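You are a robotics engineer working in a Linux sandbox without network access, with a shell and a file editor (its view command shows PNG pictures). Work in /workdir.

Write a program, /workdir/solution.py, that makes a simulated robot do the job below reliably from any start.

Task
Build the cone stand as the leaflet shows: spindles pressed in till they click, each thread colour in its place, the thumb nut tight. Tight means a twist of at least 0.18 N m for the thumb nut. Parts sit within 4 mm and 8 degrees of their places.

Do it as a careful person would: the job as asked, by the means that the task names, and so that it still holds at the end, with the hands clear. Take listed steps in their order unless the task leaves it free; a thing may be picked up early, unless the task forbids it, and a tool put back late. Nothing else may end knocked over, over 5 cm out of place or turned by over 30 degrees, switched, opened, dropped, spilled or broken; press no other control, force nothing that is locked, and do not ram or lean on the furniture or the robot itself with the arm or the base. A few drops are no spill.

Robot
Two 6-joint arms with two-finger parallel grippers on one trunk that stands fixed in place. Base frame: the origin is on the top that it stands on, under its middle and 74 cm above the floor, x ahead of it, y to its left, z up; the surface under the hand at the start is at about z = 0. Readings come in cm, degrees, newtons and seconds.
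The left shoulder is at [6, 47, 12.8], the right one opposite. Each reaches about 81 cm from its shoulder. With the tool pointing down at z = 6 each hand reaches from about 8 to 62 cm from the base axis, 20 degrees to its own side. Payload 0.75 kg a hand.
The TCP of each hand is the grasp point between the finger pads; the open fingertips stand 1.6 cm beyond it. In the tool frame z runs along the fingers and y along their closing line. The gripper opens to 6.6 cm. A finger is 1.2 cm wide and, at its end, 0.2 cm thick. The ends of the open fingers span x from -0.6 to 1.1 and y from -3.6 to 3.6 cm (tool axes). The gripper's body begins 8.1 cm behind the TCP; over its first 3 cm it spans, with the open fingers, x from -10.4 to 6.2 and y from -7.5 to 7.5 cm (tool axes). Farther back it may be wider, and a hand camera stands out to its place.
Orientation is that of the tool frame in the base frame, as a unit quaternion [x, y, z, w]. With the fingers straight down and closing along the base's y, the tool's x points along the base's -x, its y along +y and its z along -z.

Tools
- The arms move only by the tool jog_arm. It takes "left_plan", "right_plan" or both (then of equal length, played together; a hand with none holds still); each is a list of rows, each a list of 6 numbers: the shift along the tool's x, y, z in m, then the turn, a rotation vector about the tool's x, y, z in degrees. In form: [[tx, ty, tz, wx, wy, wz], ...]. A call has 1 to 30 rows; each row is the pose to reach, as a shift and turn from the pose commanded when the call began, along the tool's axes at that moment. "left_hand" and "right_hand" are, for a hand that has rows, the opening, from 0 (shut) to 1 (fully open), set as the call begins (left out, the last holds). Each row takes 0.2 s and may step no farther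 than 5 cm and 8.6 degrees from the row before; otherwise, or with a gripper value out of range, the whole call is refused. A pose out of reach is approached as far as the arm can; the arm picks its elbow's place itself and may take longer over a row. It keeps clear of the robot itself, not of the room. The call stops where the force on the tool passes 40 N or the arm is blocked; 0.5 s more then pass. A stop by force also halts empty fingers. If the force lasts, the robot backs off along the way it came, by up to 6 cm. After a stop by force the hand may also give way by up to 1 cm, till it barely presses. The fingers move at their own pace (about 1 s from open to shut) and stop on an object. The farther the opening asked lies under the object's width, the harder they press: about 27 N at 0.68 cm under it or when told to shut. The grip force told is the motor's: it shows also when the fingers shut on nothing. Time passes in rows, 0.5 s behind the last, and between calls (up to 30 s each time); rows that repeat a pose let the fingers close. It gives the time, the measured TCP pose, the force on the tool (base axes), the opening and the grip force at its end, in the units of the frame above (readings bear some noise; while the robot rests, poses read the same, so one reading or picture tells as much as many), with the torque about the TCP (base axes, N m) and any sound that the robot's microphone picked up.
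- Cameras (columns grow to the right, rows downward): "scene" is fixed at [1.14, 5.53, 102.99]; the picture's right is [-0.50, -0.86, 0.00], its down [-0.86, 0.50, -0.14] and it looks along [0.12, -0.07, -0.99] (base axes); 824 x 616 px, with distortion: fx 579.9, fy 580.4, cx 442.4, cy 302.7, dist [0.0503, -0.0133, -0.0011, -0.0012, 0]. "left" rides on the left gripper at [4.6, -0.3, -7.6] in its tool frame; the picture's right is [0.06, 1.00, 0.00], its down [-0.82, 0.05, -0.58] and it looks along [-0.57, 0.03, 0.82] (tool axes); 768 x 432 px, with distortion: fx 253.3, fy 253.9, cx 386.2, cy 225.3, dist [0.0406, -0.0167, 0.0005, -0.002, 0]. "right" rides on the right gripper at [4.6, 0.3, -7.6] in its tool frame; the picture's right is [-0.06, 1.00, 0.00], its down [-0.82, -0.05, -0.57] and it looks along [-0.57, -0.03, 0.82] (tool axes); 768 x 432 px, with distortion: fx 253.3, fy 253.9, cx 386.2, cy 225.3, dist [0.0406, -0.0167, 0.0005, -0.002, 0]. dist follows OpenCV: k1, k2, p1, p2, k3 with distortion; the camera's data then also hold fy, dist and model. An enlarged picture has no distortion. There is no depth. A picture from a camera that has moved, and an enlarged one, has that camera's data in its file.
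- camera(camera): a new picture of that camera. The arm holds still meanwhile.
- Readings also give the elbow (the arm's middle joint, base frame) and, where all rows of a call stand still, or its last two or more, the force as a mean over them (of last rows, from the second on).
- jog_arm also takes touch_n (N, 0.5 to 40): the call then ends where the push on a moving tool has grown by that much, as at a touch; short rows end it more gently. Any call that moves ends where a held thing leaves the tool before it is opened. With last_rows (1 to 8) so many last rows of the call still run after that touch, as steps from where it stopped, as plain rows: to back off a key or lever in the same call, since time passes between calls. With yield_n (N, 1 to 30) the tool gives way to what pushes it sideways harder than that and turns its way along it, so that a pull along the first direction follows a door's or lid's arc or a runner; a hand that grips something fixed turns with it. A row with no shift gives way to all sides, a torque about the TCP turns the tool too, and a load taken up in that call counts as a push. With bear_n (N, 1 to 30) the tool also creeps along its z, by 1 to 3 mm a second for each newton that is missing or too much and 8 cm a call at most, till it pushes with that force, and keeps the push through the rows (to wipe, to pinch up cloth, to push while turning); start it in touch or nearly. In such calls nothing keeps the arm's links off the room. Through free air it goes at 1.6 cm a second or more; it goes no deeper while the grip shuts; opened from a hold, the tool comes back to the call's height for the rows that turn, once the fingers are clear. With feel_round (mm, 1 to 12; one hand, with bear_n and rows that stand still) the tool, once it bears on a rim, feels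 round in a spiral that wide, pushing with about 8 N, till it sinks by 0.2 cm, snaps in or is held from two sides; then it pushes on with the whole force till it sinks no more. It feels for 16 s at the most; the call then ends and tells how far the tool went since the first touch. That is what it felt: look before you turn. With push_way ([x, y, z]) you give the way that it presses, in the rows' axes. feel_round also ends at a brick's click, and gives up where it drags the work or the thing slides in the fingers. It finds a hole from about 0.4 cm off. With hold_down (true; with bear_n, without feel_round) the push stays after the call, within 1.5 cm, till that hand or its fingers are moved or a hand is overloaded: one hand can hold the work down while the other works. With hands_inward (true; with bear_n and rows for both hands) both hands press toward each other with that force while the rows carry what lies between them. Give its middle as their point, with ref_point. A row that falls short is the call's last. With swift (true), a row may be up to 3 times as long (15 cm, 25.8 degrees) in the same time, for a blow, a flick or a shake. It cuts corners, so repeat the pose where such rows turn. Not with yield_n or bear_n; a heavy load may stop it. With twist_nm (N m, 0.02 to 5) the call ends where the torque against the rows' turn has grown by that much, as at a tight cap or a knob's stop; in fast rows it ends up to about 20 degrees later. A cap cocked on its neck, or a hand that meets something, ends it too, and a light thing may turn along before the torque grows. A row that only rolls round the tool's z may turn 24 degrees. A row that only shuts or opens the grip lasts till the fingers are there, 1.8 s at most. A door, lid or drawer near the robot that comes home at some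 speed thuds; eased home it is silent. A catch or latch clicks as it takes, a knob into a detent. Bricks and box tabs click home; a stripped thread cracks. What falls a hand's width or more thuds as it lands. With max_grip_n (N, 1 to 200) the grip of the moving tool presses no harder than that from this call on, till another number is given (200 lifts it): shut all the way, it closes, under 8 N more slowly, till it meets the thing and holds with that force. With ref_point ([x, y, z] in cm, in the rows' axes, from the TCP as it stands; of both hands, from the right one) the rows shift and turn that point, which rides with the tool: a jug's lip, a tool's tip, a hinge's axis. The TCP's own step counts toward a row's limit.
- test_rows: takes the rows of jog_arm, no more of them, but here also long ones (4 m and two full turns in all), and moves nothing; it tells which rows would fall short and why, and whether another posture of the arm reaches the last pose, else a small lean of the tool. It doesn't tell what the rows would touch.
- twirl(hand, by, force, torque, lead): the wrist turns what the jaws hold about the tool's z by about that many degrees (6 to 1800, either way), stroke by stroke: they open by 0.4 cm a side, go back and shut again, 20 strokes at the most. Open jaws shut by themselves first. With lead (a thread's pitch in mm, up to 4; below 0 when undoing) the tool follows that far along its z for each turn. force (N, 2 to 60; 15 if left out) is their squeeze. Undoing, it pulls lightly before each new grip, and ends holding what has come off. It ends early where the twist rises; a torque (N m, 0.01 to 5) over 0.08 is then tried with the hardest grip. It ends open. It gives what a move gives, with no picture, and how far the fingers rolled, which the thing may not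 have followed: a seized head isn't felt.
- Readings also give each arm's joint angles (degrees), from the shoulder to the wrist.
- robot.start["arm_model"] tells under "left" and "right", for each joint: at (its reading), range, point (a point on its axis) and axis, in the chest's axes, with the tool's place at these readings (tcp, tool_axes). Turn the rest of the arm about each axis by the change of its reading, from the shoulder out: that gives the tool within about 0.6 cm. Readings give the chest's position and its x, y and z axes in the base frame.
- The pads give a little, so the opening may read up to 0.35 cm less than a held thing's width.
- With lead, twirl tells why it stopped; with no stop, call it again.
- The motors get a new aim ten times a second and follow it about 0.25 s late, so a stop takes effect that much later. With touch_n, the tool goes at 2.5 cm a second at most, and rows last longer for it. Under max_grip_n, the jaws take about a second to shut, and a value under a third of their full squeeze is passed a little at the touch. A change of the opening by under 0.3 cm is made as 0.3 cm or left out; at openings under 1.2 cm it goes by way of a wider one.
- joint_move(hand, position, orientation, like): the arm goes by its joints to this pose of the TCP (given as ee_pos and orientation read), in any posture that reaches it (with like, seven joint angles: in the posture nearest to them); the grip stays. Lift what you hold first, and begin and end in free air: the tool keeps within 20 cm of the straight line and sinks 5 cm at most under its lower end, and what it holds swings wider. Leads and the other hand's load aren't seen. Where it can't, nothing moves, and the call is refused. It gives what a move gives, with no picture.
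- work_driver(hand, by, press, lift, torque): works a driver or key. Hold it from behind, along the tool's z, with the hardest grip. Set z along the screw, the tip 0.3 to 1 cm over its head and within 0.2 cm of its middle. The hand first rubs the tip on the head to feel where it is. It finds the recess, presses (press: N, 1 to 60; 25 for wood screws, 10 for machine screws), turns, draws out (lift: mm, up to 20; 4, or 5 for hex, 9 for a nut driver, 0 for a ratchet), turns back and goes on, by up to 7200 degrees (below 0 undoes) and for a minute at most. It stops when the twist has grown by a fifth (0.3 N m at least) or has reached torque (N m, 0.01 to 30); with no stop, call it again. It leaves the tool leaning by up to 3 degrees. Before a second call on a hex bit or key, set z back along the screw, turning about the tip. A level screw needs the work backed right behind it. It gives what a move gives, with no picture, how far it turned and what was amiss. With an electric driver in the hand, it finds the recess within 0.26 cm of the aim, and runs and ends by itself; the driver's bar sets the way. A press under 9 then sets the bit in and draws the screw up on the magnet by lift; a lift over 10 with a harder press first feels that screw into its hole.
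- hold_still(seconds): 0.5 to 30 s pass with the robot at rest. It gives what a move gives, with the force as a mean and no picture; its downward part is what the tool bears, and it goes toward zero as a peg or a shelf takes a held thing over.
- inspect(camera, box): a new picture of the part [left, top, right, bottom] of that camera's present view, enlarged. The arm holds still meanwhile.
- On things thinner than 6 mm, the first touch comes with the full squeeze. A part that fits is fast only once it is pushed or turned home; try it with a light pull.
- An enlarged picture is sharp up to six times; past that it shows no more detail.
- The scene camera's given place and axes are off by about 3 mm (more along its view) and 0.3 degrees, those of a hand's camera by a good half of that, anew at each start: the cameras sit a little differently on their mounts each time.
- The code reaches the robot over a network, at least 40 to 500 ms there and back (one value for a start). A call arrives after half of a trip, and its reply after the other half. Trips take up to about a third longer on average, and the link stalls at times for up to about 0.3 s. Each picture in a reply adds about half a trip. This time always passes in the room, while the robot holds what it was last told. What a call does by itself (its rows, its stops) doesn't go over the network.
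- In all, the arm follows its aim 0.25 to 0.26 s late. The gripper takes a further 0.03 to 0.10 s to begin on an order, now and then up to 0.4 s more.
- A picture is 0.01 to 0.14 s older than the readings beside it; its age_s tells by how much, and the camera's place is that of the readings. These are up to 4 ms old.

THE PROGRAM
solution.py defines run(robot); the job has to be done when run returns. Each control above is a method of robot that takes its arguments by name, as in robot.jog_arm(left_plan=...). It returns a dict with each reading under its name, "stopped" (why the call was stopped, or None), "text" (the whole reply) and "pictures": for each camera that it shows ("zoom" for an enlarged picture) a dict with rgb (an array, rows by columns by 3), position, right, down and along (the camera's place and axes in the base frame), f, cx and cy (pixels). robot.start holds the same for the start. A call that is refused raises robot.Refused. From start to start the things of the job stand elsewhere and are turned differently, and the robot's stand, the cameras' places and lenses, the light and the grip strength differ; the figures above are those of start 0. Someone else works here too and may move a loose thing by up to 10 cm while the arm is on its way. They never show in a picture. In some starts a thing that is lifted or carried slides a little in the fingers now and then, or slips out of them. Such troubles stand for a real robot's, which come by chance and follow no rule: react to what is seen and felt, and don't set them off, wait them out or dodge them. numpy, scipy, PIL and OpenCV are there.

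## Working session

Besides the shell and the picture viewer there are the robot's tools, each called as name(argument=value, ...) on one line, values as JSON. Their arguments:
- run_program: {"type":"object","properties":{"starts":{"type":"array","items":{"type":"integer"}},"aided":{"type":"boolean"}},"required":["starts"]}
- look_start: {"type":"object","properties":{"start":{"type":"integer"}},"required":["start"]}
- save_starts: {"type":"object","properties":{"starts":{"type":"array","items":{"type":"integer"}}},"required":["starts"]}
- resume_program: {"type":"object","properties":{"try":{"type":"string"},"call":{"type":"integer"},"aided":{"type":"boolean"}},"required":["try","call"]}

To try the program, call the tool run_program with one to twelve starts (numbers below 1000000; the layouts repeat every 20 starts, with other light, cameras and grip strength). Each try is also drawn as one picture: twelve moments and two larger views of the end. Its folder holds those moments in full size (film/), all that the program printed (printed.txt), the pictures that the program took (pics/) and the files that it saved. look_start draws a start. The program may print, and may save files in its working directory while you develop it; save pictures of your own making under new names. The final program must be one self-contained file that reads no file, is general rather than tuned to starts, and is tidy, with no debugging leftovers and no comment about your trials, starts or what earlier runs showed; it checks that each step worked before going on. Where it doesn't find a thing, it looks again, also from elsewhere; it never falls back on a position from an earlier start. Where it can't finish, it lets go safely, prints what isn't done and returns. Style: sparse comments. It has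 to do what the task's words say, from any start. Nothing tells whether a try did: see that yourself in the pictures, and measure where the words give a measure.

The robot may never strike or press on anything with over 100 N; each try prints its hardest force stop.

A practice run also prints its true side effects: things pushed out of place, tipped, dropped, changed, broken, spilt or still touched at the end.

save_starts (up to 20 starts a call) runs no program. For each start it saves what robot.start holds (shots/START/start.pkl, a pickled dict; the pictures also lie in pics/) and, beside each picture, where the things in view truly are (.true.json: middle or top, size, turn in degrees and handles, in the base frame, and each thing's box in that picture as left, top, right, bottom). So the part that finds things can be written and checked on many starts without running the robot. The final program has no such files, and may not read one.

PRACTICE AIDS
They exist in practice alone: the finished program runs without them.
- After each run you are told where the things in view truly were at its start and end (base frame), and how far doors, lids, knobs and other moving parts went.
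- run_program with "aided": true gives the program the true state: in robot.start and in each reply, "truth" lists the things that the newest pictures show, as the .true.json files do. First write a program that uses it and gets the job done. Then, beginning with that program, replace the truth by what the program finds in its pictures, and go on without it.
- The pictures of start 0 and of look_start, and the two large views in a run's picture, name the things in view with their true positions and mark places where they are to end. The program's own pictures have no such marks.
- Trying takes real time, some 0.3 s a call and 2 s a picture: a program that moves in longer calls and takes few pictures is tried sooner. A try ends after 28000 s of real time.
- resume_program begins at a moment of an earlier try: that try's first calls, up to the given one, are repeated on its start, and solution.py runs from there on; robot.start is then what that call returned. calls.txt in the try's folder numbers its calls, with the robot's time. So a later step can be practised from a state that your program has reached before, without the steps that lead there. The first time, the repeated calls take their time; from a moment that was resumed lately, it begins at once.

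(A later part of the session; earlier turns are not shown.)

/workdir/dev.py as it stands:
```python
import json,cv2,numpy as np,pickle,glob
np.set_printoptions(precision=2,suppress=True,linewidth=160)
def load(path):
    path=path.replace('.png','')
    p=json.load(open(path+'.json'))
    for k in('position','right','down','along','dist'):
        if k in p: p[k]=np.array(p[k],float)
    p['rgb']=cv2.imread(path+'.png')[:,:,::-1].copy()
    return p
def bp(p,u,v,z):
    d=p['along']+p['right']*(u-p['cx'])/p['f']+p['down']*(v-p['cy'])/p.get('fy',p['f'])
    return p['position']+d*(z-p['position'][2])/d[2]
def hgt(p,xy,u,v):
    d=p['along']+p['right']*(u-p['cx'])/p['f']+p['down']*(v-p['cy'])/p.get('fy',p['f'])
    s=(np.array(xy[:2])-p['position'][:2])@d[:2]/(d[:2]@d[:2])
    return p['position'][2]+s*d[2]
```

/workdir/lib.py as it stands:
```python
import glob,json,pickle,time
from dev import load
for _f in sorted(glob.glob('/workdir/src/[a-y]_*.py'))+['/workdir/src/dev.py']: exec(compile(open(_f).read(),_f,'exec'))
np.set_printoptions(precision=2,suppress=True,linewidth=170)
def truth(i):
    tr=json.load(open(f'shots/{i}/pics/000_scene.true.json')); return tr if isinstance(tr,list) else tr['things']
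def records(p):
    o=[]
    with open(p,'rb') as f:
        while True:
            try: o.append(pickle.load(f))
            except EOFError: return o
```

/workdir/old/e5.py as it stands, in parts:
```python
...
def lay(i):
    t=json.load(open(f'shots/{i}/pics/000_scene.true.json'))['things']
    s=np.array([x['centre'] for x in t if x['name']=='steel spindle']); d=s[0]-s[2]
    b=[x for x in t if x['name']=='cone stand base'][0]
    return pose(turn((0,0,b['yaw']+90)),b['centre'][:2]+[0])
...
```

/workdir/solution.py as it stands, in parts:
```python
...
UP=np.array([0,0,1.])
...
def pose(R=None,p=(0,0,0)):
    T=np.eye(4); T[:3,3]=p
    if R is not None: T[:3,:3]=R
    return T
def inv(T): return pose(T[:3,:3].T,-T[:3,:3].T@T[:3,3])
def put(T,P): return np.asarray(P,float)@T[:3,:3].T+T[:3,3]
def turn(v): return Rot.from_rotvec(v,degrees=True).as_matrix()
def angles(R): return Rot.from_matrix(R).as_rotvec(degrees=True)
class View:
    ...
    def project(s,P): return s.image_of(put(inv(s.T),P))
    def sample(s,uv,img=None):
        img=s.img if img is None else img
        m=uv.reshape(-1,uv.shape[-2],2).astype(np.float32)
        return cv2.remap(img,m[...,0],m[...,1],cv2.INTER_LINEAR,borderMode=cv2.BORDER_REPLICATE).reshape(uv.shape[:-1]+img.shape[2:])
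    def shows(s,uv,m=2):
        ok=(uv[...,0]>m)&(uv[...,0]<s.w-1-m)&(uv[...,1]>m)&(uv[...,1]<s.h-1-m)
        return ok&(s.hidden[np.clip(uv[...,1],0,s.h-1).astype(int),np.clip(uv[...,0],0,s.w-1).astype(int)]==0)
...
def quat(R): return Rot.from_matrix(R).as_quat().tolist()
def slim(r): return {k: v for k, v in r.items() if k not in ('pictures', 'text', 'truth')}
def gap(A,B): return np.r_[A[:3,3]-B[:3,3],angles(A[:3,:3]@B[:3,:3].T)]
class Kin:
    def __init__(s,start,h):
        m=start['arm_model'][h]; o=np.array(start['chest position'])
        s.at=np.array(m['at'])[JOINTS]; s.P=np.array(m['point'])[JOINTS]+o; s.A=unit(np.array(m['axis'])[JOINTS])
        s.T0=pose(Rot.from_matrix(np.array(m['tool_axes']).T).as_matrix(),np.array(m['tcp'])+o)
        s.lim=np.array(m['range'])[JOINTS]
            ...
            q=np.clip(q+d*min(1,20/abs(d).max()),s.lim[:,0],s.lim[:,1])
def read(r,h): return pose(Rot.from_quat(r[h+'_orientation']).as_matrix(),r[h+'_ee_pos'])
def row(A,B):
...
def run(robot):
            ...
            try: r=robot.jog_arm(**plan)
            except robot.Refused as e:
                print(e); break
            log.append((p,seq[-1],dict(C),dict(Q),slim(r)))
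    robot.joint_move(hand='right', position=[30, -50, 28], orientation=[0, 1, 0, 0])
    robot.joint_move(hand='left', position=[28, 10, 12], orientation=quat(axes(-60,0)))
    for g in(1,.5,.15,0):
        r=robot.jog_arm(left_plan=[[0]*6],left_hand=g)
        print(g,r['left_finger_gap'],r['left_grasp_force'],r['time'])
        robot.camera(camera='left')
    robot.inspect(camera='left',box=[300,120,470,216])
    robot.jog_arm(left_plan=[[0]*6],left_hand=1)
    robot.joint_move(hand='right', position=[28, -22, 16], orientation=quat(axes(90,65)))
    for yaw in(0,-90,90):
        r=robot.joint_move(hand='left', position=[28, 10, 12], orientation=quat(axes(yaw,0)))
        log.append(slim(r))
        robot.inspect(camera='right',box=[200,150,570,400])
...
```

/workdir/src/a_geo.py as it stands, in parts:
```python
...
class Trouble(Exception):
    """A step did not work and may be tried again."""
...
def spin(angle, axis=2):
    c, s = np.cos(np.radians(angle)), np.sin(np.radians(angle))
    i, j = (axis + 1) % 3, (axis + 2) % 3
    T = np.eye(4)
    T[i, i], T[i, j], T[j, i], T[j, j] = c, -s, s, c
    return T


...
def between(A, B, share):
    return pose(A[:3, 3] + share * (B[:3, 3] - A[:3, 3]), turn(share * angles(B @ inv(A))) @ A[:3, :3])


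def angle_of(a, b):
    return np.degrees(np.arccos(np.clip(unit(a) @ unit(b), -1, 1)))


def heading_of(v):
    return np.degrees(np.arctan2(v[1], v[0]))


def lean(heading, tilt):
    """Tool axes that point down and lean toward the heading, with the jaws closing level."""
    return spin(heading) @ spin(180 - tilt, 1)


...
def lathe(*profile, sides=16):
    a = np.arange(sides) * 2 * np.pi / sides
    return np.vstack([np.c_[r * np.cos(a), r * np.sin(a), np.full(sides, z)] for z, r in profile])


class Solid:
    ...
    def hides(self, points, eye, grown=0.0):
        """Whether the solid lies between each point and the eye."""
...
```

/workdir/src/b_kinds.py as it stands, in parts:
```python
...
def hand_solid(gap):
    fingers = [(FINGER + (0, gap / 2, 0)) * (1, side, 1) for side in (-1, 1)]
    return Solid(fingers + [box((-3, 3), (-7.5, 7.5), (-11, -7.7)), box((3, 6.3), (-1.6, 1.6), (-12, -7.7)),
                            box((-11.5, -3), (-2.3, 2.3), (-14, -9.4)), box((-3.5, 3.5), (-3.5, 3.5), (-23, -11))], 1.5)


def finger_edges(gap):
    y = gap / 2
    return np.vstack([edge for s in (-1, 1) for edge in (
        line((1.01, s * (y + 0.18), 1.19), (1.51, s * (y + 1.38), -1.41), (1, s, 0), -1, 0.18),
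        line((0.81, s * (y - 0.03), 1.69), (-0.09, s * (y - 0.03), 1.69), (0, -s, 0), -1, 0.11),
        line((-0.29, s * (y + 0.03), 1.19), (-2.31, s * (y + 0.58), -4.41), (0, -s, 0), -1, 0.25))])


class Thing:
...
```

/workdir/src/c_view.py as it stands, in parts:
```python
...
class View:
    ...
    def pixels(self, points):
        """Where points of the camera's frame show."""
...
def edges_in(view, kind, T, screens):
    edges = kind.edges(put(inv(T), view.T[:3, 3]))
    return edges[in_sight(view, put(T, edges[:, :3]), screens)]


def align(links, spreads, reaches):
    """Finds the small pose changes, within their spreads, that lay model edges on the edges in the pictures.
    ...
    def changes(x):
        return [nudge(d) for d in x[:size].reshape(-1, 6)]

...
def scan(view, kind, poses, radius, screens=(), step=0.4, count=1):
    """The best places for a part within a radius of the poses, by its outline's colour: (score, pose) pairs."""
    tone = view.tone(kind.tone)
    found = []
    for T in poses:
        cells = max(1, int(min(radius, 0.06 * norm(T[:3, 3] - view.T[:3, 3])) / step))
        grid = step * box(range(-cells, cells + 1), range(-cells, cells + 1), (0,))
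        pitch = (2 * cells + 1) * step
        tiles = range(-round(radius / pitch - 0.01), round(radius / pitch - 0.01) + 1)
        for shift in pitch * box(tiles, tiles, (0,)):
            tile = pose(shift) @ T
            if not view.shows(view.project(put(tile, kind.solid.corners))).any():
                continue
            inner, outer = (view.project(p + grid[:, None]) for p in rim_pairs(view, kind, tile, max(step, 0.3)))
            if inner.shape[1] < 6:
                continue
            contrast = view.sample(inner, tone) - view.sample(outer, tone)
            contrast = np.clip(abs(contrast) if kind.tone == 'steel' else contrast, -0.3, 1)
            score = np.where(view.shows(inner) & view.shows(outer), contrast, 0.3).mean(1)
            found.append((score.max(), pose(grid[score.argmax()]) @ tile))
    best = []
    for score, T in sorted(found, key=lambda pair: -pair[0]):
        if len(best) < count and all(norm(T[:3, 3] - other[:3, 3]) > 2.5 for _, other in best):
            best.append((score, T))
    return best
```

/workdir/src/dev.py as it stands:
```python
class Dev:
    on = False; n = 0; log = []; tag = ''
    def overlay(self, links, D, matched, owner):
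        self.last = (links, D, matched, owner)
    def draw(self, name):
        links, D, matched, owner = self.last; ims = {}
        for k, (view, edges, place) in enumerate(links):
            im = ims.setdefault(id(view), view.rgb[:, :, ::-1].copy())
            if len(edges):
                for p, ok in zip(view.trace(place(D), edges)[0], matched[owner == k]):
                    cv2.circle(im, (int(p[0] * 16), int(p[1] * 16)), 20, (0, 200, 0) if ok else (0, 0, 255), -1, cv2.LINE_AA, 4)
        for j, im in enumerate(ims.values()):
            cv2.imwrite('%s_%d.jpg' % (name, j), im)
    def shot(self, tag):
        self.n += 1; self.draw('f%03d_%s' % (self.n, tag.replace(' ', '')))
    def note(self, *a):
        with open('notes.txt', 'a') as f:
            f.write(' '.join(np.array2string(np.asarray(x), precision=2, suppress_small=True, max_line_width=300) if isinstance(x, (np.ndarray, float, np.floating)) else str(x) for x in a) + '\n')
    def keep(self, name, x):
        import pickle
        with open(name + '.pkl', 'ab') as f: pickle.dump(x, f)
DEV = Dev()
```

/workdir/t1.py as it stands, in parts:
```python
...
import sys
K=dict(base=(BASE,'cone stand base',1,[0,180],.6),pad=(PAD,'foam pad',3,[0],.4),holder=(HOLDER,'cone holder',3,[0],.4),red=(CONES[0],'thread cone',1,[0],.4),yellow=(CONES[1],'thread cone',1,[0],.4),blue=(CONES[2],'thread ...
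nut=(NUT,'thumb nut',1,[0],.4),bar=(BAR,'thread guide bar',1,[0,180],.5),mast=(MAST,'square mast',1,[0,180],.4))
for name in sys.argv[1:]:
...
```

```bash
cd /workdir
cat > src/d_arm.py <<'E'
# ---------------------------------------------------------------- arms

UPPER_ARM, ELBOW_BEND, FOREARM, WRIST = 30.6, 11.23, 30.0, 19.97
LOWEST = np.array([-170, -100, 20, -165, 14, -170])
HIGHEST = np.array([170, 66, 172, 165, 121, 170])
FRICTION = np.array([0.27, 0.56, 0.55, 0.17, 0.18, 0.33])
UNFELT = np.array([0.04, 0.05, 0.06, 0.1, 0.1, 0.25])
WIDEST = 6.6


def wrist_point(u):
    """The wrist's distance from the waist's axis and its height over the shoulder."""
    a, b = np.radians([u[1] + ELBOW_BEND, u[1] + u[2]])
    return UPPER_ARM * np.sin(a) + FOREARM * np.sin(b), UPPER_ARM * np.cos(a) + FOREARM * np.cos(b)


def fold(out, up):
    """Shoulder and elbow angles that put the wrist there."""
    bend = np.arccos(np.clip((out ** 2 + up ** 2 - UPPER_ARM ** 2 - FOREARM ** 2) / (2 * UPPER_ARM * FOREARM), -1, 1))
    rise = np.arctan2(out, up) - np.arctan2(FOREARM * np.sin(bend), UPPER_ARM + FOREARM * np.cos(bend))
    return np.degrees(rise) - ELBOW_BEND, np.degrees(bend) + ELBOW_BEND


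class Arm:
    """Keeps the joint readings u, and a model of where the tool truly is for them."""

    def __init__(self, robot, name):
        self.robot, self.name = robot, name
        self.side = 1 if name == 'left' else -1
        self.shoulder = np.add(robot.start['chest position'], (6, 47 * self.side, 0))
        self.offsets, self.shift, self.fix = np.zeros(6), np.zeros(3), np.eye(4)
        self.slack = np.zeros(6)
        self.held = self.grasp = None
        self.read(robot.start)
        self.lens = View(robot.start['pictures'][name])
        self.told_mount = inv(self.forward(self.u)) @ self.lens.T
        self.mount = self.told_mount.copy()
        self.home = np.array([-12 * self.side, -25, 105, 0, 85, 0.0])

    def forward(self, u):
        out, up = wrist_point(u)
        R = spin(u[0]) @ spin(u[1] + u[2], 1) @ spin(u[3]) @ spin(u[4], 1) @ spin(u[5])
        return pose(self.shoulder + put(spin(u[0]), (out, 0, up)) + WRIST * R[:3, 2], R)

    def inverse(self, T):
        wrist = T[:3, 3] - WRIST * T[:3, 2] - self.shoulder
        waist, (shoulder, elbow) = heading_of(wrist), fold(norm(wrist[:2]), wrist[2])
        M = spin(-shoulder - elbow, 1) @ spin(-waist) @ T
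        return np.array([waist, shoulder, elbow, heading_of(M[:2, 2]), angle_of(M[:3, 2], UP),
                         heading_of((-M[2, 0], M[2, 1]))])

    def tool_at(self, u):
        return pose(self.shift) @ self.forward(u + self.offsets) @ self.fix

    def joints_for(self, T):
        return self.inverse(pose(-self.shift) @ T @ inv(self.fix)) - self.offsets

    @property
    def tool(self):
        return self.tool_at(self.u)

    def reaches(self, u):
        return (u > LOWEST).all() and (u < HIGHEST).all() and u[2] + self.offsets[2] > ELBOW_BEND + 5

    def bones(self, u):
        """Points along the middle of the upper arm and the forearm."""
        a = np.radians(u[1] + ELBOW_BEND)
        elbow = UPPER_ARM * np.array([np.sin(a), 0, np.cos(a)])
        out, up = wrist_point(u)
        return self.shoulder + put(spin(u[0]), np.r_[np.linspace(elbow / 2, elbow, 4), np.linspace(elbow, (out, 0, up), 9)])

    def read(self, reply):
        self.reply = reply
        self.u = self.inverse(pose(reply[self.name + '_ee_pos'],
                                   Rotation.from_quat(reply[self.name + '_orientation']).as_matrix()))
        self.gap = reply[self.name + '_finger_gap']
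        self.force = np.array(reply[self.name + '_contact_force'])
        self.follow()

    def follow(self):
        if self.held:
            self.held.T = self.tool @ inv(self.grasp)

    def aim(self, u, slack):
        """The command that brings the soft joints to rest at u, given the way each last turned."""
        return self.forward(u + np.array([0, -0.02 * wrist_point(u)[0], -0.58, 0, -0.12, 0]) + FRICTION * slack)

    def rows(self, path):
        back, rest, slack = inv(self.aim(self.u, self.slack)), self.u, self.slack
        rows, slacks = [], []
        for u in path:
            turning = abs(u - rest) > UNFELT
            rest, slack = np.where(turning, u, rest), np.where(turning, np.sign(u - rest), slack)
            change = back @ self.aim(rest, slack)
            rows.append((change[:3, 3] / 100).tolist() + angles(change).tolist())
            slacks.append(slack)
        return rows, slacks

    def play(self, path, gap=None, **options):
        """Runs through the joint readings of the path; says why if it was stopped."""
        if gap is not None:
            options[self.name + '_hand'] = float(np.clip(gap / WIDEST, 0, 1))
        calls = -(-len(path) // 30)
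        for part in np.array_split(np.array(path), calls):
            rows, slacks = self.rows(part)
            before = self.u, self.slack  #dev
            self.read(self.robot.jog_arm(**{self.name + '_plan': rows}, **options))
            DEV.keep('moves', (self.name, before, part, slacks[-1], self.u, options, {k: v for k, v in self.reply.items() if k != 'pictures'}))  #dev
            self.slack = slacks[norm(part - self.u, axis=1).argmin() if self.reply['stopped'] else -1]
            if self.reply['stopped']:
                return self.reply['stopped']

    def paced(self, at, pace):
        """Rows along the joint path at(0..1), about pace cm apart, that ease in and out."""
        shares = np.linspace(0, 1, 41)
        poses = [self.forward(at(s)) for s in shares]
        steps = [max(norm(A[:3, 3] - B[:3, 3]), 0.5 * norm(angles(inv(A) @ B))) + 1e-6 for A, B in zip(poses, poses[1:])]
        count = int(sum(steps) / pace * 1.2) + 2
        eased = np.cumsum(np.minimum(np.minimum(np.arange(count) + 1, (count - np.arange(count)) ** 1.5 / 2), 2.5))
        eased = np.interp(eased / eased[-1] * sum(steps), np.r_[0, np.cumsum(steps)], shares)
        return [at(s) for s in eased]

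    def straight(self, T, pace=1.5):
        start = self.tool
        return self.paced(lambda share: self.joints_for(between(start, T, share)), pace)

    def slide(self, T, pace=1.5, **options):
        path = self.straight(T, pace)
        if not all((u > LOWEST - 5).all() and (u < HIGHEST + 4).all() for u in path):
            raise Trouble('a straight move is out of reach')
        return self.play(path, **options)

    def settle(self, T, point=(0, 0, 0), within=0.08, tries=4):
        """Corrects the last of a move until that point of the tool is level with its place at T."""
        for _ in range(tries):
            miss = put(T, point) - put(self.tool, point)
            if norm(miss * (1, 1, 0.5)) < within:
                break
            self.play([self.joints_for(T)] * 2)

    def jaws(self, gap, **options):
        self.play([self.u] * 3, gap, **options)

    def screen(self):
        return hand_solid(round(self.gap, 1)), self.tool, 0.25

    def look(self, points=None):
        """A picture by the hand's camera, enlarged round the points if there are any."""
        self.lens.T = self.tool @ self.mount
        frame = None if points is None else zoom_box(self.lens, points)
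        if frame:
            view = View(self.robot.inspect(camera=self.name, box=frame)['pictures']['zoom'])
            DEV.pic = view  #dev
        else:
            view = View(self.robot.camera(camera=self.name)['pictures'][self.name])
        self.u = self.inverse(view.T @ inv(self.told_mount))
        self.follow()
        view.T = self.tool @ self.mount
        return view


def zoom_box(view, points):
    uv = np.clip(view.project(points), 0, view.size)
    half = np.maximum((uv.max(0) - uv.min(0)) / 2, view.size / 9)
    half = view.size * (half / view.size).max()
    if half[0] < 0.42 * view.size[0]:
        centre = np.clip((uv.max(0) + uv.min(0)) / 2, half, view.size - half)
        return [int(v) for v in np.r_[centre - half, centre + half]]


E
cat > src/e_room.py <<'E'
# ---------------------------------------------------------------- the room and ways through it

class Room:
    """The arms and everything they must keep clear of."""

    def __init__(self, robot):
        self.robot = robot
        self.arms = [Arm(robot, 'left'), Arm(robot, 'right')]
        self.things = []
        self.furniture = [(TRUNK, np.eye(4))] + [(ARM_FOOT, pose(arm.shoulder * (1, 1, 0))) for arm in self.arms]

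    def other(self, arm):
        return self.arms[arm is self.arms[0]]

    def screens(self, but=()):
        return ([(thing.kind.solid, thing.T, 0.1) for thing in self.things if thing not in but]
                + [arm.screen() for arm in self.arms] + [(TRUNK, np.eye(4), 0.3)])

    def cloud(self, arm=None, but=()):
        """Surface points of all things, and of the arm that is not this one."""
        solids = self.furniture + [(thing.kind.solid, thing.T) for thing in self.things if thing not in but]
        points = [put(T, solid.cloud) for solid, T in solids]
        if arm:
            other = self.other(arm)
            sleeve = lathe((-3, 3), (0, 4.5), (3, 3), sides=6)
            points += [put(other.tool, hand_solid(round(other.gap)).cloud),
                       (other.bones(other.u)[:, None] + sleeve).reshape(-1, 3)]
        return np.vstack(points)

    def clearance(self, arm, u, gap, cloud, load=None, floor=MAT):
        """The room left round the arm at u, and round its load: a solid with the tool's pose in its frame."""
        T, hand = arm.tool_at(u), hand_solid(round(gap, 1))
        heights = put(T, hand.corners)[:, 2] - floor
        high = cloud[cloud[:, 2] > 9]
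        room = [hand.distance(T, cloud, HAND_MARGINS), heights[2 * len(FINGER):].min() - 1,
                heights.min() + 0.6, norm(high[:, None] - arm.bones(u)[-6:], axis=2).min() - 4.5]
        if load:
            solid, at = load[0], T @ inv(load[1])
            room += [solid.distance(at, cloud), put(at, solid.corners)[:, 2].min() - floor]
        return min(room)

    def route(self, arm, goal):
        """Joint waypoints to the goal: up, over and down, as low as leaves room."""
        cloud = self.cloud(arm, [arm.held])
        load = arm.held and (arm.held.kind.solid, arm.grasp)
        ends = [self.clearance(arm, u, arm.gap, cloud, load) for u in (arm.u, goal)]
        top = max(wrist_point(u)[1] for u in (arm.u, goal))

        def lifted(u, height, farthest):
            out = min(wrist_point(u)[0], farthest, np.sqrt(max(59.5 ** 2 - height ** 2, 0)))
            v = np.r_[u[0], fold(out, height), u[3:]]
            v = arm.inverse(pose(arm.forward(v)[:3, 3] + WRIST * (arm.forward(u) - arm.forward(v))[:3, 2], arm.forward(u)))
            return np.clip(v, LOWEST, HIGHEST)

        def spare(way):
            least, last = 9, len(way) - 2
            for k, (a, b) in enumerate(zip(way, way[1:])):
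                count = int(abs((b - a) * (1, 1, 1, 0.5, 0.5, 0.4)).max() / 1.6) + 2
                for u in np.linspace(a, b, count):
                    gone = [norm(arm.forward(u)[:3, 3] - arm.forward(end)[:3, 3]) for end in (way[0], way[-1])]
                    wanted = min(2.2, *(room - 0.3 + 0.15 * d for room, d in zip(ends, gone)))
                    least = min(least, self.clearance(arm, u, arm.gap, cloud, load) - wanted)
                    if least < -1:
                        return least
            return least

        ways = [[arm.u, goal]]
        for farthest, rise in [(60, r) for r in (0, 3, 7, 12, 18)] + [(f, r) for f in (42, 32) for r in (3, 9, 16, 24)]:
            height = min(top + rise, 48)
            up, down = (lifted(u, height, 60) for u in (arm.u, goal))
            ways.append([arm.u, up, lifted(arm.u, height, farthest), lifted(goal, height, farthest), down, goal])
        spares = []
        for way in ways:
            spares.append(spare(way))
            if spares[-1] >= 0:
                return way
        if max(spares) < -0.8:
            raise Trouble('no free way for the %s arm' % arm.name)
        return ways[np.argmax(spares)]

    def travel(self, arm, goal, gap=None):
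        """Moves through free air to a tool pose or to joint readings."""
        if np.shape(goal) == (4, 4):
            if norm(goal[:3, 3] - arm.tool[:3, 3]) > 8:
                arm.fix = np.eye(4)
            goal = arm.joints_for(goal)
        way = np.array(self.route(arm, goal))
        along = np.r_[0, np.cumsum(norm(np.diff(way, axis=0), axis=1) + 1e-6)]
        path = arm.paced(lambda s: np.array([np.interp(s * along[-1], along, joint) for joint in way.T]), 3.0)
        stopped = arm.play(path, gap)
        if stopped or norm(arm.forward(arm.u)[:3, 3] - arm.forward(goal)[:3, 3]) > 2:
            DEV.note('travel', arm.reply['text'])  #dev
            raise Trouble('the %s arm did not get there: %s' % (arm.name, stopped))

    def park(self, arm):
        if abs(arm.u - arm.home).max() > 5:
            self.travel(arm, arm.home)


E
cat > build.py <<'E'
import sys,glob,re
# build.py [final] [main file]
final='final' in sys.argv
main=[a for a in sys.argv[1:] if a!='final']
s=''.join(open(f).read() for f in sorted(glob.glob('src/[a-y]_*.py')))
if final:
    s=''.join(l for l in s.splitlines(True) if '#dev' not in l).rstrip()+'\n'
else:
    s+='\n'+open('src/dev.py').read()+''.join('\n'+open(m).read() for m in main)
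open('solution.py','w').write(s); compile(s,'solution.py','exec'); print(len(s.splitlines()),'lines')
E
cat > src/f_cal.py <<'E'
# ---------------------------------------------------------------- calibration

def fit_fingers(arm, view):
    """Places the camera on the hand by where the fingers show."""
    changes, (matched,) = align([(view, finger_edges(arm.gap), lambda D: inv(arm.told_mount) @ D[0])],
                                [(0.2, 0.2, 0.25, 0.1, 0.1, 0.1)], (0.5, 0.35, 0.2, 0.1, 0.08))
    if matched.mean() > 0.6:
        arm.mount = pose(-changes[0][:3, 3]) @ arm.told_mount
    DEV.note('fingers', arm.name, changes[0][:3, 3], matched.mean())  #dev


def sighting(arm, target, heading, tilt, distance, off_axis=16):
    """The tool pose from which the camera sees the target just over the fingertips."""
    R = lean(heading, tilt)
    return pose(target - put(R, arm.mount[:3, 3] + distance * spin(-off_axis, 1)[:3, 2]), R)


def find_camera(room, arm, view, base, slack):
    """The camera's true pose from a picture of the base, when it may be turned by up to slack degrees."""
    edges = edges_in(view, BASE, base.T, room.screens([base]))
    tone = cv2.GaussianBlur(view.tone('white'), (0, 0), 1.5)
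    rim = BASE.fixed[(BASE.fixed[:, 9] == 1)]
    inner, outer = (put(inv(view.T) @ base.T, rim[:, :3] + side * 0.4 * rim[:, 6:9]) for side in (-1, 1))
    sweep = np.arange(-slack, slack + 0.1, 0.7)
    turns = turn(box(sweep, sweep, np.linspace(-slack, slack, 7) * 0.7))
    fingers = np.zeros(tone.shape, np.float32)
    for finger in np.split(hand_solid(round(arm.gap, 1)).corners[:2 * len(FINGER)], 2):
        corners = put(inv(arm.mount), finger[finger[:, 2] > -6])
        cv2.fillConvexPoly(fingers, cv2.convexHull(view.pixels(corners).astype(np.int32)), 1)
    inner, outer = (view.pixels(np.einsum('kij,nj->kni', turns, points)) for points in (inner, outer))
    clear = view.shows(outer) & (view.sample(inner, fingers) + view.sample(outer, fingers) == 0)
    scores = np.where(clear, np.tanh(view.sample(inner, tone) - view.sample(outer, tone)), 0.4).mean(1)
    view.T = view.T @ pose(R=turns[scores.argmax()].T)
    for spread, reaches in ((1.5, (1.0, 0.7, 0.5, 0.3)), (0.7, (0.3, 0.2, 0.15))):
        M = inv(view.T) @ base.T
        edges = edges_in(view, BASE, base.T, room.screens([base]) [:len(room.things) - 1])
        edges = edges[~hand_solid(round(arm.gap, 1)).hides(put(arm.mount @ M, edges[:, :3]), arm.mount[:3, 3], 0.25)]
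        changes, (matched,) = align([(view, edges, lambda D: inv(D[0]) @ M)], [spread * np.array([1, 1, 1, 3, 3, 3])], reaches)
        view.T = view.T @ changes[0]
    DEV.shot('cal')  #dev
    return view.T, matched


def calibrate(room, arm, base):
    """Learns the joints' offsets from pictures of the base."""
    target = put(base.T, (0, 0, PLATE))
    outward = heading_of(target - arm.shoulder)
    seen = []

    def misfit(x):
        errors = [x[:6] / 2.5, x[6:] / 0.5]
        for u, T, distance in seen:
            error = inv(T) @ pose(x[6:]) @ arm.forward(u + x[:6]) @ arm.mount
            errors += [error[:3, 3] / 0.3, angles(error) / 0.5, (put(error, (0, 0, distance)) - (0, 0, distance)) / 0.15]
        return np.concatenate(errors)

    for swing, tilt, distance, off_axis in ((0, 15, 30, 22), (55, 10, 25, 18), (0, 42, 27, 16), (-50, 25, 27, 18),
                                            (15, 8, 38, 40), (25, 25, 30, 18), (-25, 15, 32, 25)):
        T = sighting(arm, target, outward + swing * arm.side, tilt, distance, off_axis)
        u = arm.joints_for(T)
        if len(seen) == 5 or not arm.reaches(u) or room.clearance(arm, u, WIDEST, room.cloud(arm)) < 2.5:
            DEV.note('skip', swing, tilt, u)  #dev
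            continue
        room.travel(arm, T, WIDEST)
        view = arm.look()
        if not seen:
            fit_fingers(arm, view)
            view.T = arm.tool @ arm.mount
        T, matched = find_camera(room, arm, view, base, 8 if len(seen) < 1 else 4)
        DEV.note('cal', arm.name, swing, tilt, matched.mean(), matched.sum(), (T - arm.tool @ arm.mount)[:3, 3], angles(T @ inv(arm.tool @ arm.mount)))  #dev
        if matched.sum() > 45 and matched.mean() > 0.5:
            seen.append((arm.u, T, distance))
            x = least_squares(misfit, np.zeros(9), loss='soft_l1').x
            arm.offsets, arm.shift = x[:6], x[6:]
    DEV.note('offsets', arm.name, arm.offsets, arm.shift, misfit(x)[9:].reshape(-1, 9).std(0))  #dev
    DEV.keep('cal', (arm.name, seen, arm.mount))  #dev
    if len(seen) < 3:
        raise Trouble('the %s camera does not find the base' % arm.name)


E
cat > m_data.py <<'E'
def from_truth(room, tr):
    o = []
    for t in tr:
        n, c, z = t['name'], t['centre'], t['foot_top_z']
        K = {'cone stand base': BASE, 'foam pad': PAD, 'cone holder': HOLDER, 'thread cone': CONES[0], 'steel spindle': SPINDLE, 'thumb nut': NUT, 'square mast': MAST, 'thread guide bar': BAR}.get(n)
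        if K is None: continue
        R = np.eye(4)
        if K is BASE: R = spin((t['yaw'] + 180) % 180 - 90)
        if K is BAR: R = spin((t['yaw'] + 180) % 180 + 90)
        if K is MAST: R = spin(90, 0)
        o.append(Thing(n, K, pose(c) @ R @ pose(-K.solid.middle)))
    return o

def run(robot):
    room = Room(robot)
    L, R = room.arms
    for arm in room.arms:
        room.park(arm)
    r = robot.camera(camera='scene'); v = View(r['pictures']['scene'])
    DEV.keep('scene', r)
    room.things = from_truth(room, r['truth'])
    base = [t for t in room.things if t.kind is BASE][0]
    best = []
    for a in (0, 180):
        T = base.T @ spin(a)
        D, (m,) = align([(v, edges_in(v, BASE, T, []), lambda D: inv(v.T) @ T @ D[0])], [(1, 1, .01, .01, .01, 3)], (1.2, .8, .5, .3, .3))
        best.append((m.mean(), T @ D[0]))
    T0 = base.T; base.T = max(best, key=lambda b: b[0])[1]
    DEV.note('base', [b[0] for b in best], base.T[:3, 3] - T0[:3, 3], angles(base.T), angles(T0))
    room.things.append(Thing('leaflet', LEAFLET, pose((base.T[0, 3] + 15, base.T[1, 3], 0))))
    for y in (-20, 20):
        DEV.keep('scene', robot.inspect(camera='scene', box=zoom_box(v, box((5, 50), (y - 18, y + 18), (0,))) or [0, 0, 400, 300]))
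    for arm in room.arms:
        calibrate(room, arm, base)
        kinds = (SPINDLE, PAD, NUT, BAR) if arm is L else (HOLDER, CONES[0], MAST)
        for K in kinds:
            t = [t for t in room.things if t.kind is K]
            if not t: continue
            t = t[0]; top = t.middle + UP * (K.solid.high[2] / 2 if K is not MAST else 0)
            T = sighting(arm, top, heading_of(top - arm.shoulder), 20, 15 if K not in (BAR, MAST) else 22, 16)
            u = arm.joints_for(T)
            if not arm.reaches(u) or room.clearance(arm, u, 6.6, room.cloud(arm)) < 1:
                DEV.note('skip', t.name, u); continue
            try: room.travel(arm, T)
            except Trouble as e:
                DEV.note(e); continue
            view = arm.look(put(t.T, box((-4, 4), (-4, 4), (0, K.solid.high[2]))) if K not in (BAR, MAST) else None)
            DEV.keep('looks', (arm.name, t.name, t.T, view.rgb, view.T, view.f, view.centre, view.distortion, arm.tool, arm.u))
            if K in (PAD, HOLDER):
                for k in range(3):
                    G = pose((.3 * (k - 1), .2 * (1 - k), -1.0 + .3 * k)) @ T
                    arm.slide(G); e = [G[:3, 3] - arm.tool[:3, 3]]
                    for j in range(3):
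                        arm.play([arm.joints_for(G)] * 2); e.append(G[:3, 3] - arm.tool[:3, 3])
                    DEV.note('settle', np.ravel(e))
        room.park(arm)
    print(robot.test_rows(left_plan=[[0, 0, .01, 0, 0, 0], [-.9, 0, 0, 0, 0, 0]])['text'][:400])
E
python3 build.py m_data.py
cat > t2.py <<'E'
from lib import *
exec(open('m_data.py').read())
class Fake:
    def __init__(s,i):
        s.start=pickle.load(open(f'shots/{i}/start.pkl','rb')); s.i=i; s.r=dict(s.start); s.r['stopped']=None; s.r['text']=''; s.n=0;s.rows=0
        s.T={h:pose(s.r[h+'_ee_pos'],Rotation.from_quat(s.r[h+'_orientation']).as_matrix()) for h in('left','right')}
        s.X={h:inv(s.T[h])@View(s.start['pictures'][h]).T for h in s.T}
    def jog_arm(s,**k):
        s.n+=1
        for h in s.T:
            if h+'_plan' in k:
                P=[np.eye(4)]+[pose(np.array(r[:3])*100,turn(r[3:])) for r in k[h+'_plan']]; s.rows+=len(P)-1
                assert len(P)<=31
                for A,B in zip(P,P[1:]): assert norm(A[:3,3]-B[:3,3])<5 and norm(angles(inv(A)@B))<8.6,(norm(A[:3,3]-B[:3,3]),norm(angles(inv(A)@B)))
                s.T[h]=s.T[h]@P[-1]; s.r[h+'_ee_pos']=s.T[h][:3,3]; s.r[h+'_orientation']=Rotation.from_matrix(s.T[h][:3,:3]).as_quat()
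        return dict(s.r)
    def camera(s,camera):
        p=dict(s.start['pictures'][camera])
        if camera!='scene':
            T=s.T[camera]@s.X[camera]; p.update(position=T[:3,3],right=T[:3,0],down=T[:3,1],along=T[:3,2])
        return dict(pictures={camera:p,'zoom':p},truth=truth(s.i))
    def inspect(s,camera,box): return s.camera(camera)
    def test_rows(s,**k): return dict(text='')
import os; os.makedirs('/tmp/w',exist_ok=True)
def find_camera(room,arm,view,base,slack,_f=find_camera):
    T=view.T.copy(); _f(room,arm,view,base,slack); return T,np.ones(100,bool)
for i in (0,3,17):
    os.chdir('/workdir'); f=Fake(i); tr=truth(i); f.camera_=f.camera
    globals()['truth']=(lambda tr,old:lambda j:tr if j==i else old(j))(tr,truth)
    os.chdir('/tmp/w'); t=time.time(); run(f); print(i,f.n,f.rows,time.time()-t)
E
rm -f /tmp/w/*; python3 t2.py; grep -v settle /tmp/w/notes.txt | head -40
```

```text
851 lines
base [np.float64(0.902834008097166), np.float64(0.4642857142857143)] [-0.41 -0.27 -0.  ] [-0.    0.   -1.53] [ 0.  0. -1.]
fingers left [ 0.09 -0.12 -0.12] 1.
cal left 0 15 0.13 26 [-0.34  0.61  0.11] [-2.66 -9.42  5.14]
fingers left [ 0.09 -0.12 -0.12] 1.
cal left 55 10 0.31 59 [-0.89 -1.97 -1.71] [  1.55 -11.52  11.92]
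fingers left [ 0.09 -0.12 -0.12] 1.
cal left 0 42 0.29 61 [-0.77 -0.08 -2.12] [ -5.91 -14.24   3.16]
fingers left [ 0.09 -0.12 -0.12] 1.
cal left -50 25 0.18 35 [ 0.57 -1.58 -1.06] [-8.33  2.04  6.27]
fingers left [ 0.09 -0.12 -0.12] 1.
cal left 15 8 0.21 45 [0.9  0.47 0.74] [-2.04 -4.64  7.24]
fingers left [ 0.09 -0.12 -0.12] 1.
cal left 25 25 0.12 25 [ 0.67 -0.51 -0.02] [  2.06 -10.47   1.28]
fingers left [ 0.09 -0.12 -0.12] 1.
cal left -25 15 0.2 43 [ 0.65 -0.34 -0.82] [-2.62 -2.03  7.81]Traceback (most recent call last):
  File "/workdir/t2.py", line 30, in <module>
    os.chdir('/tmp/w'); t=time.time(); run(f); print(i,f.n,f.rows,time.time()-t)
                                       ~~~^^^
  File "<string>", line 34, in run
  File "/workdir/src/f_cal.py", line 75, in calibrate
    DEV.note('offsets', arm.name, arm.offsets, arm.shift, misfit(x)[9:].reshape(-1, 9).std(0))  #dev
                                                                 ^
UnboundLocalError: cannot access local variable 'x' where it is not associated with a value
```

```bash
cd /workdir; sed -i 's/^for i in (0,3,17):/import lib; lib.find_camera=find_camera\nfor i in (0,3,17):/' t2.py; rm -f /tmp/w/*; python3 t2.py; grep -v settle /tmp/w/notes.txt | cut -c1-150 | head -24; wc -l src/*
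```

```text
0 45 319 1.5826146602630615

3 45 320 1.562096357345581

17 45 320 1.5382094383239746
base [np.float64(0.902834008097166), np.float64(0.4642857142857143)] [-0.41 -0.27 -0.  ] [-0.    0.   -1.53] [ 0.  0. -1.]
fingers left [ 0.09 -0.12 -0.12] 1.
cal left 0 15 1. 100 [0. 0. 0.] [0. 0. 0.]
cal left 55 10 1. 100 [0. 0. 0.] [0. 0. 0.]
cal left 0 42 1. 100 [0. 0. 0.] [0. 0. 0.]
cal left -50 25 1. 100 [0. 0. 0.] [0. 0. 0.]
cal left 15 8 1. 100 [0. 0. 0.] [0. 0. 0.]
skip 25 25 [-83.79  -2.69 102.69  18.1   61.66 -46.39]
skip -25 15 [-55.06   0.25  94.27  -9.64  73.84  40.14]
offsets left [0. 0. 0. 0. 0. 0.] [0. 0. 0.] [0. 0. 0. 0. 0. 0. 0. 0. 0.]
fingers right [-0.15  0.04  0.12] 1.
cal right 0 15 1. 100 [0. 0. 0.] [0. 0. 0.]
cal right 55 10 1. 100 [0. 0. 0.] [0. 0. 0.]
cal right 0 42 1. 100 [0. 0. 0.] [0. 0. 0.]
cal right -50 25 1. 100 [0. 0. 0.] [0. 0. 0.]
cal right 15 8 1. 100 [0. 0. 0.] [0. 0. 0.]
skip 25 25 [ 83.35  -8.45 109.37 -18.65  61.15  47.97]
skip -25 15 [ 52.26  -5.48 101.32   9.95  72.75 -41.59]
offsets right [0. 0. 0. 0. 0. 0.] [0. 0. 0.] [0. 0. 0. 0. 0. 0. 0. 0. 0.]
base [np.float64(0.18951612903225806), np.float64(0.3134920634920635)] [-1.31  0.29 -0.  ] [ -0.     0.   179.87] [ 0.  0. -1.]
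fingers left [ 0.03 -0.07 -0.2 ] 1.
cal left 0 15 1. 100 [0. 0. 0.] [0. 0. 0.]
cal left 55 10 1. 100 [0. 0. 0.] [0. 0. 0.]
cal left 0 42 1. 100 [0. 0. 0.] [0. 0. 0.]
  127 src/a_geo.py
  127 src/b_kinds.py
  167 src/c_view.py
  170 src/d_arm.py
   22 src/dev.py
   99 src/e_room.py
   80 src/f_cal.py
  792 total
```

```bash
cd /workdir; python3 - <<'E'
s=open('m_data.py').read()
s=s.replace("        T = base.T @ spin(a)\n","        T = scan(v, BASE, [base.T @ spin(a)], 3, step=.5)[0][1]\n")
open('m_data.py','w').write(s)
s=open('src/f_cal.py').read()
s=s.replace("x[6:] / 0.5]","x[6:] / (0.9, 0.9, 0.3)]")
open('src/f_cal.py','w').write(s)
s=open('src/c_view.py').read()
s=s.replace("contrast = np.clip(abs(contrast) if kind.tone == 'steel' else contrast, -0.3, 1)","contrast = np.tanh(1.3 * np.maximum(abs(contrast) if kind.tone == 'steel' else contrast, -0.3))")
open('src/c_view.py','w').write(s)
E
python3 build.py m_data.py
```

```text
851 lines
```

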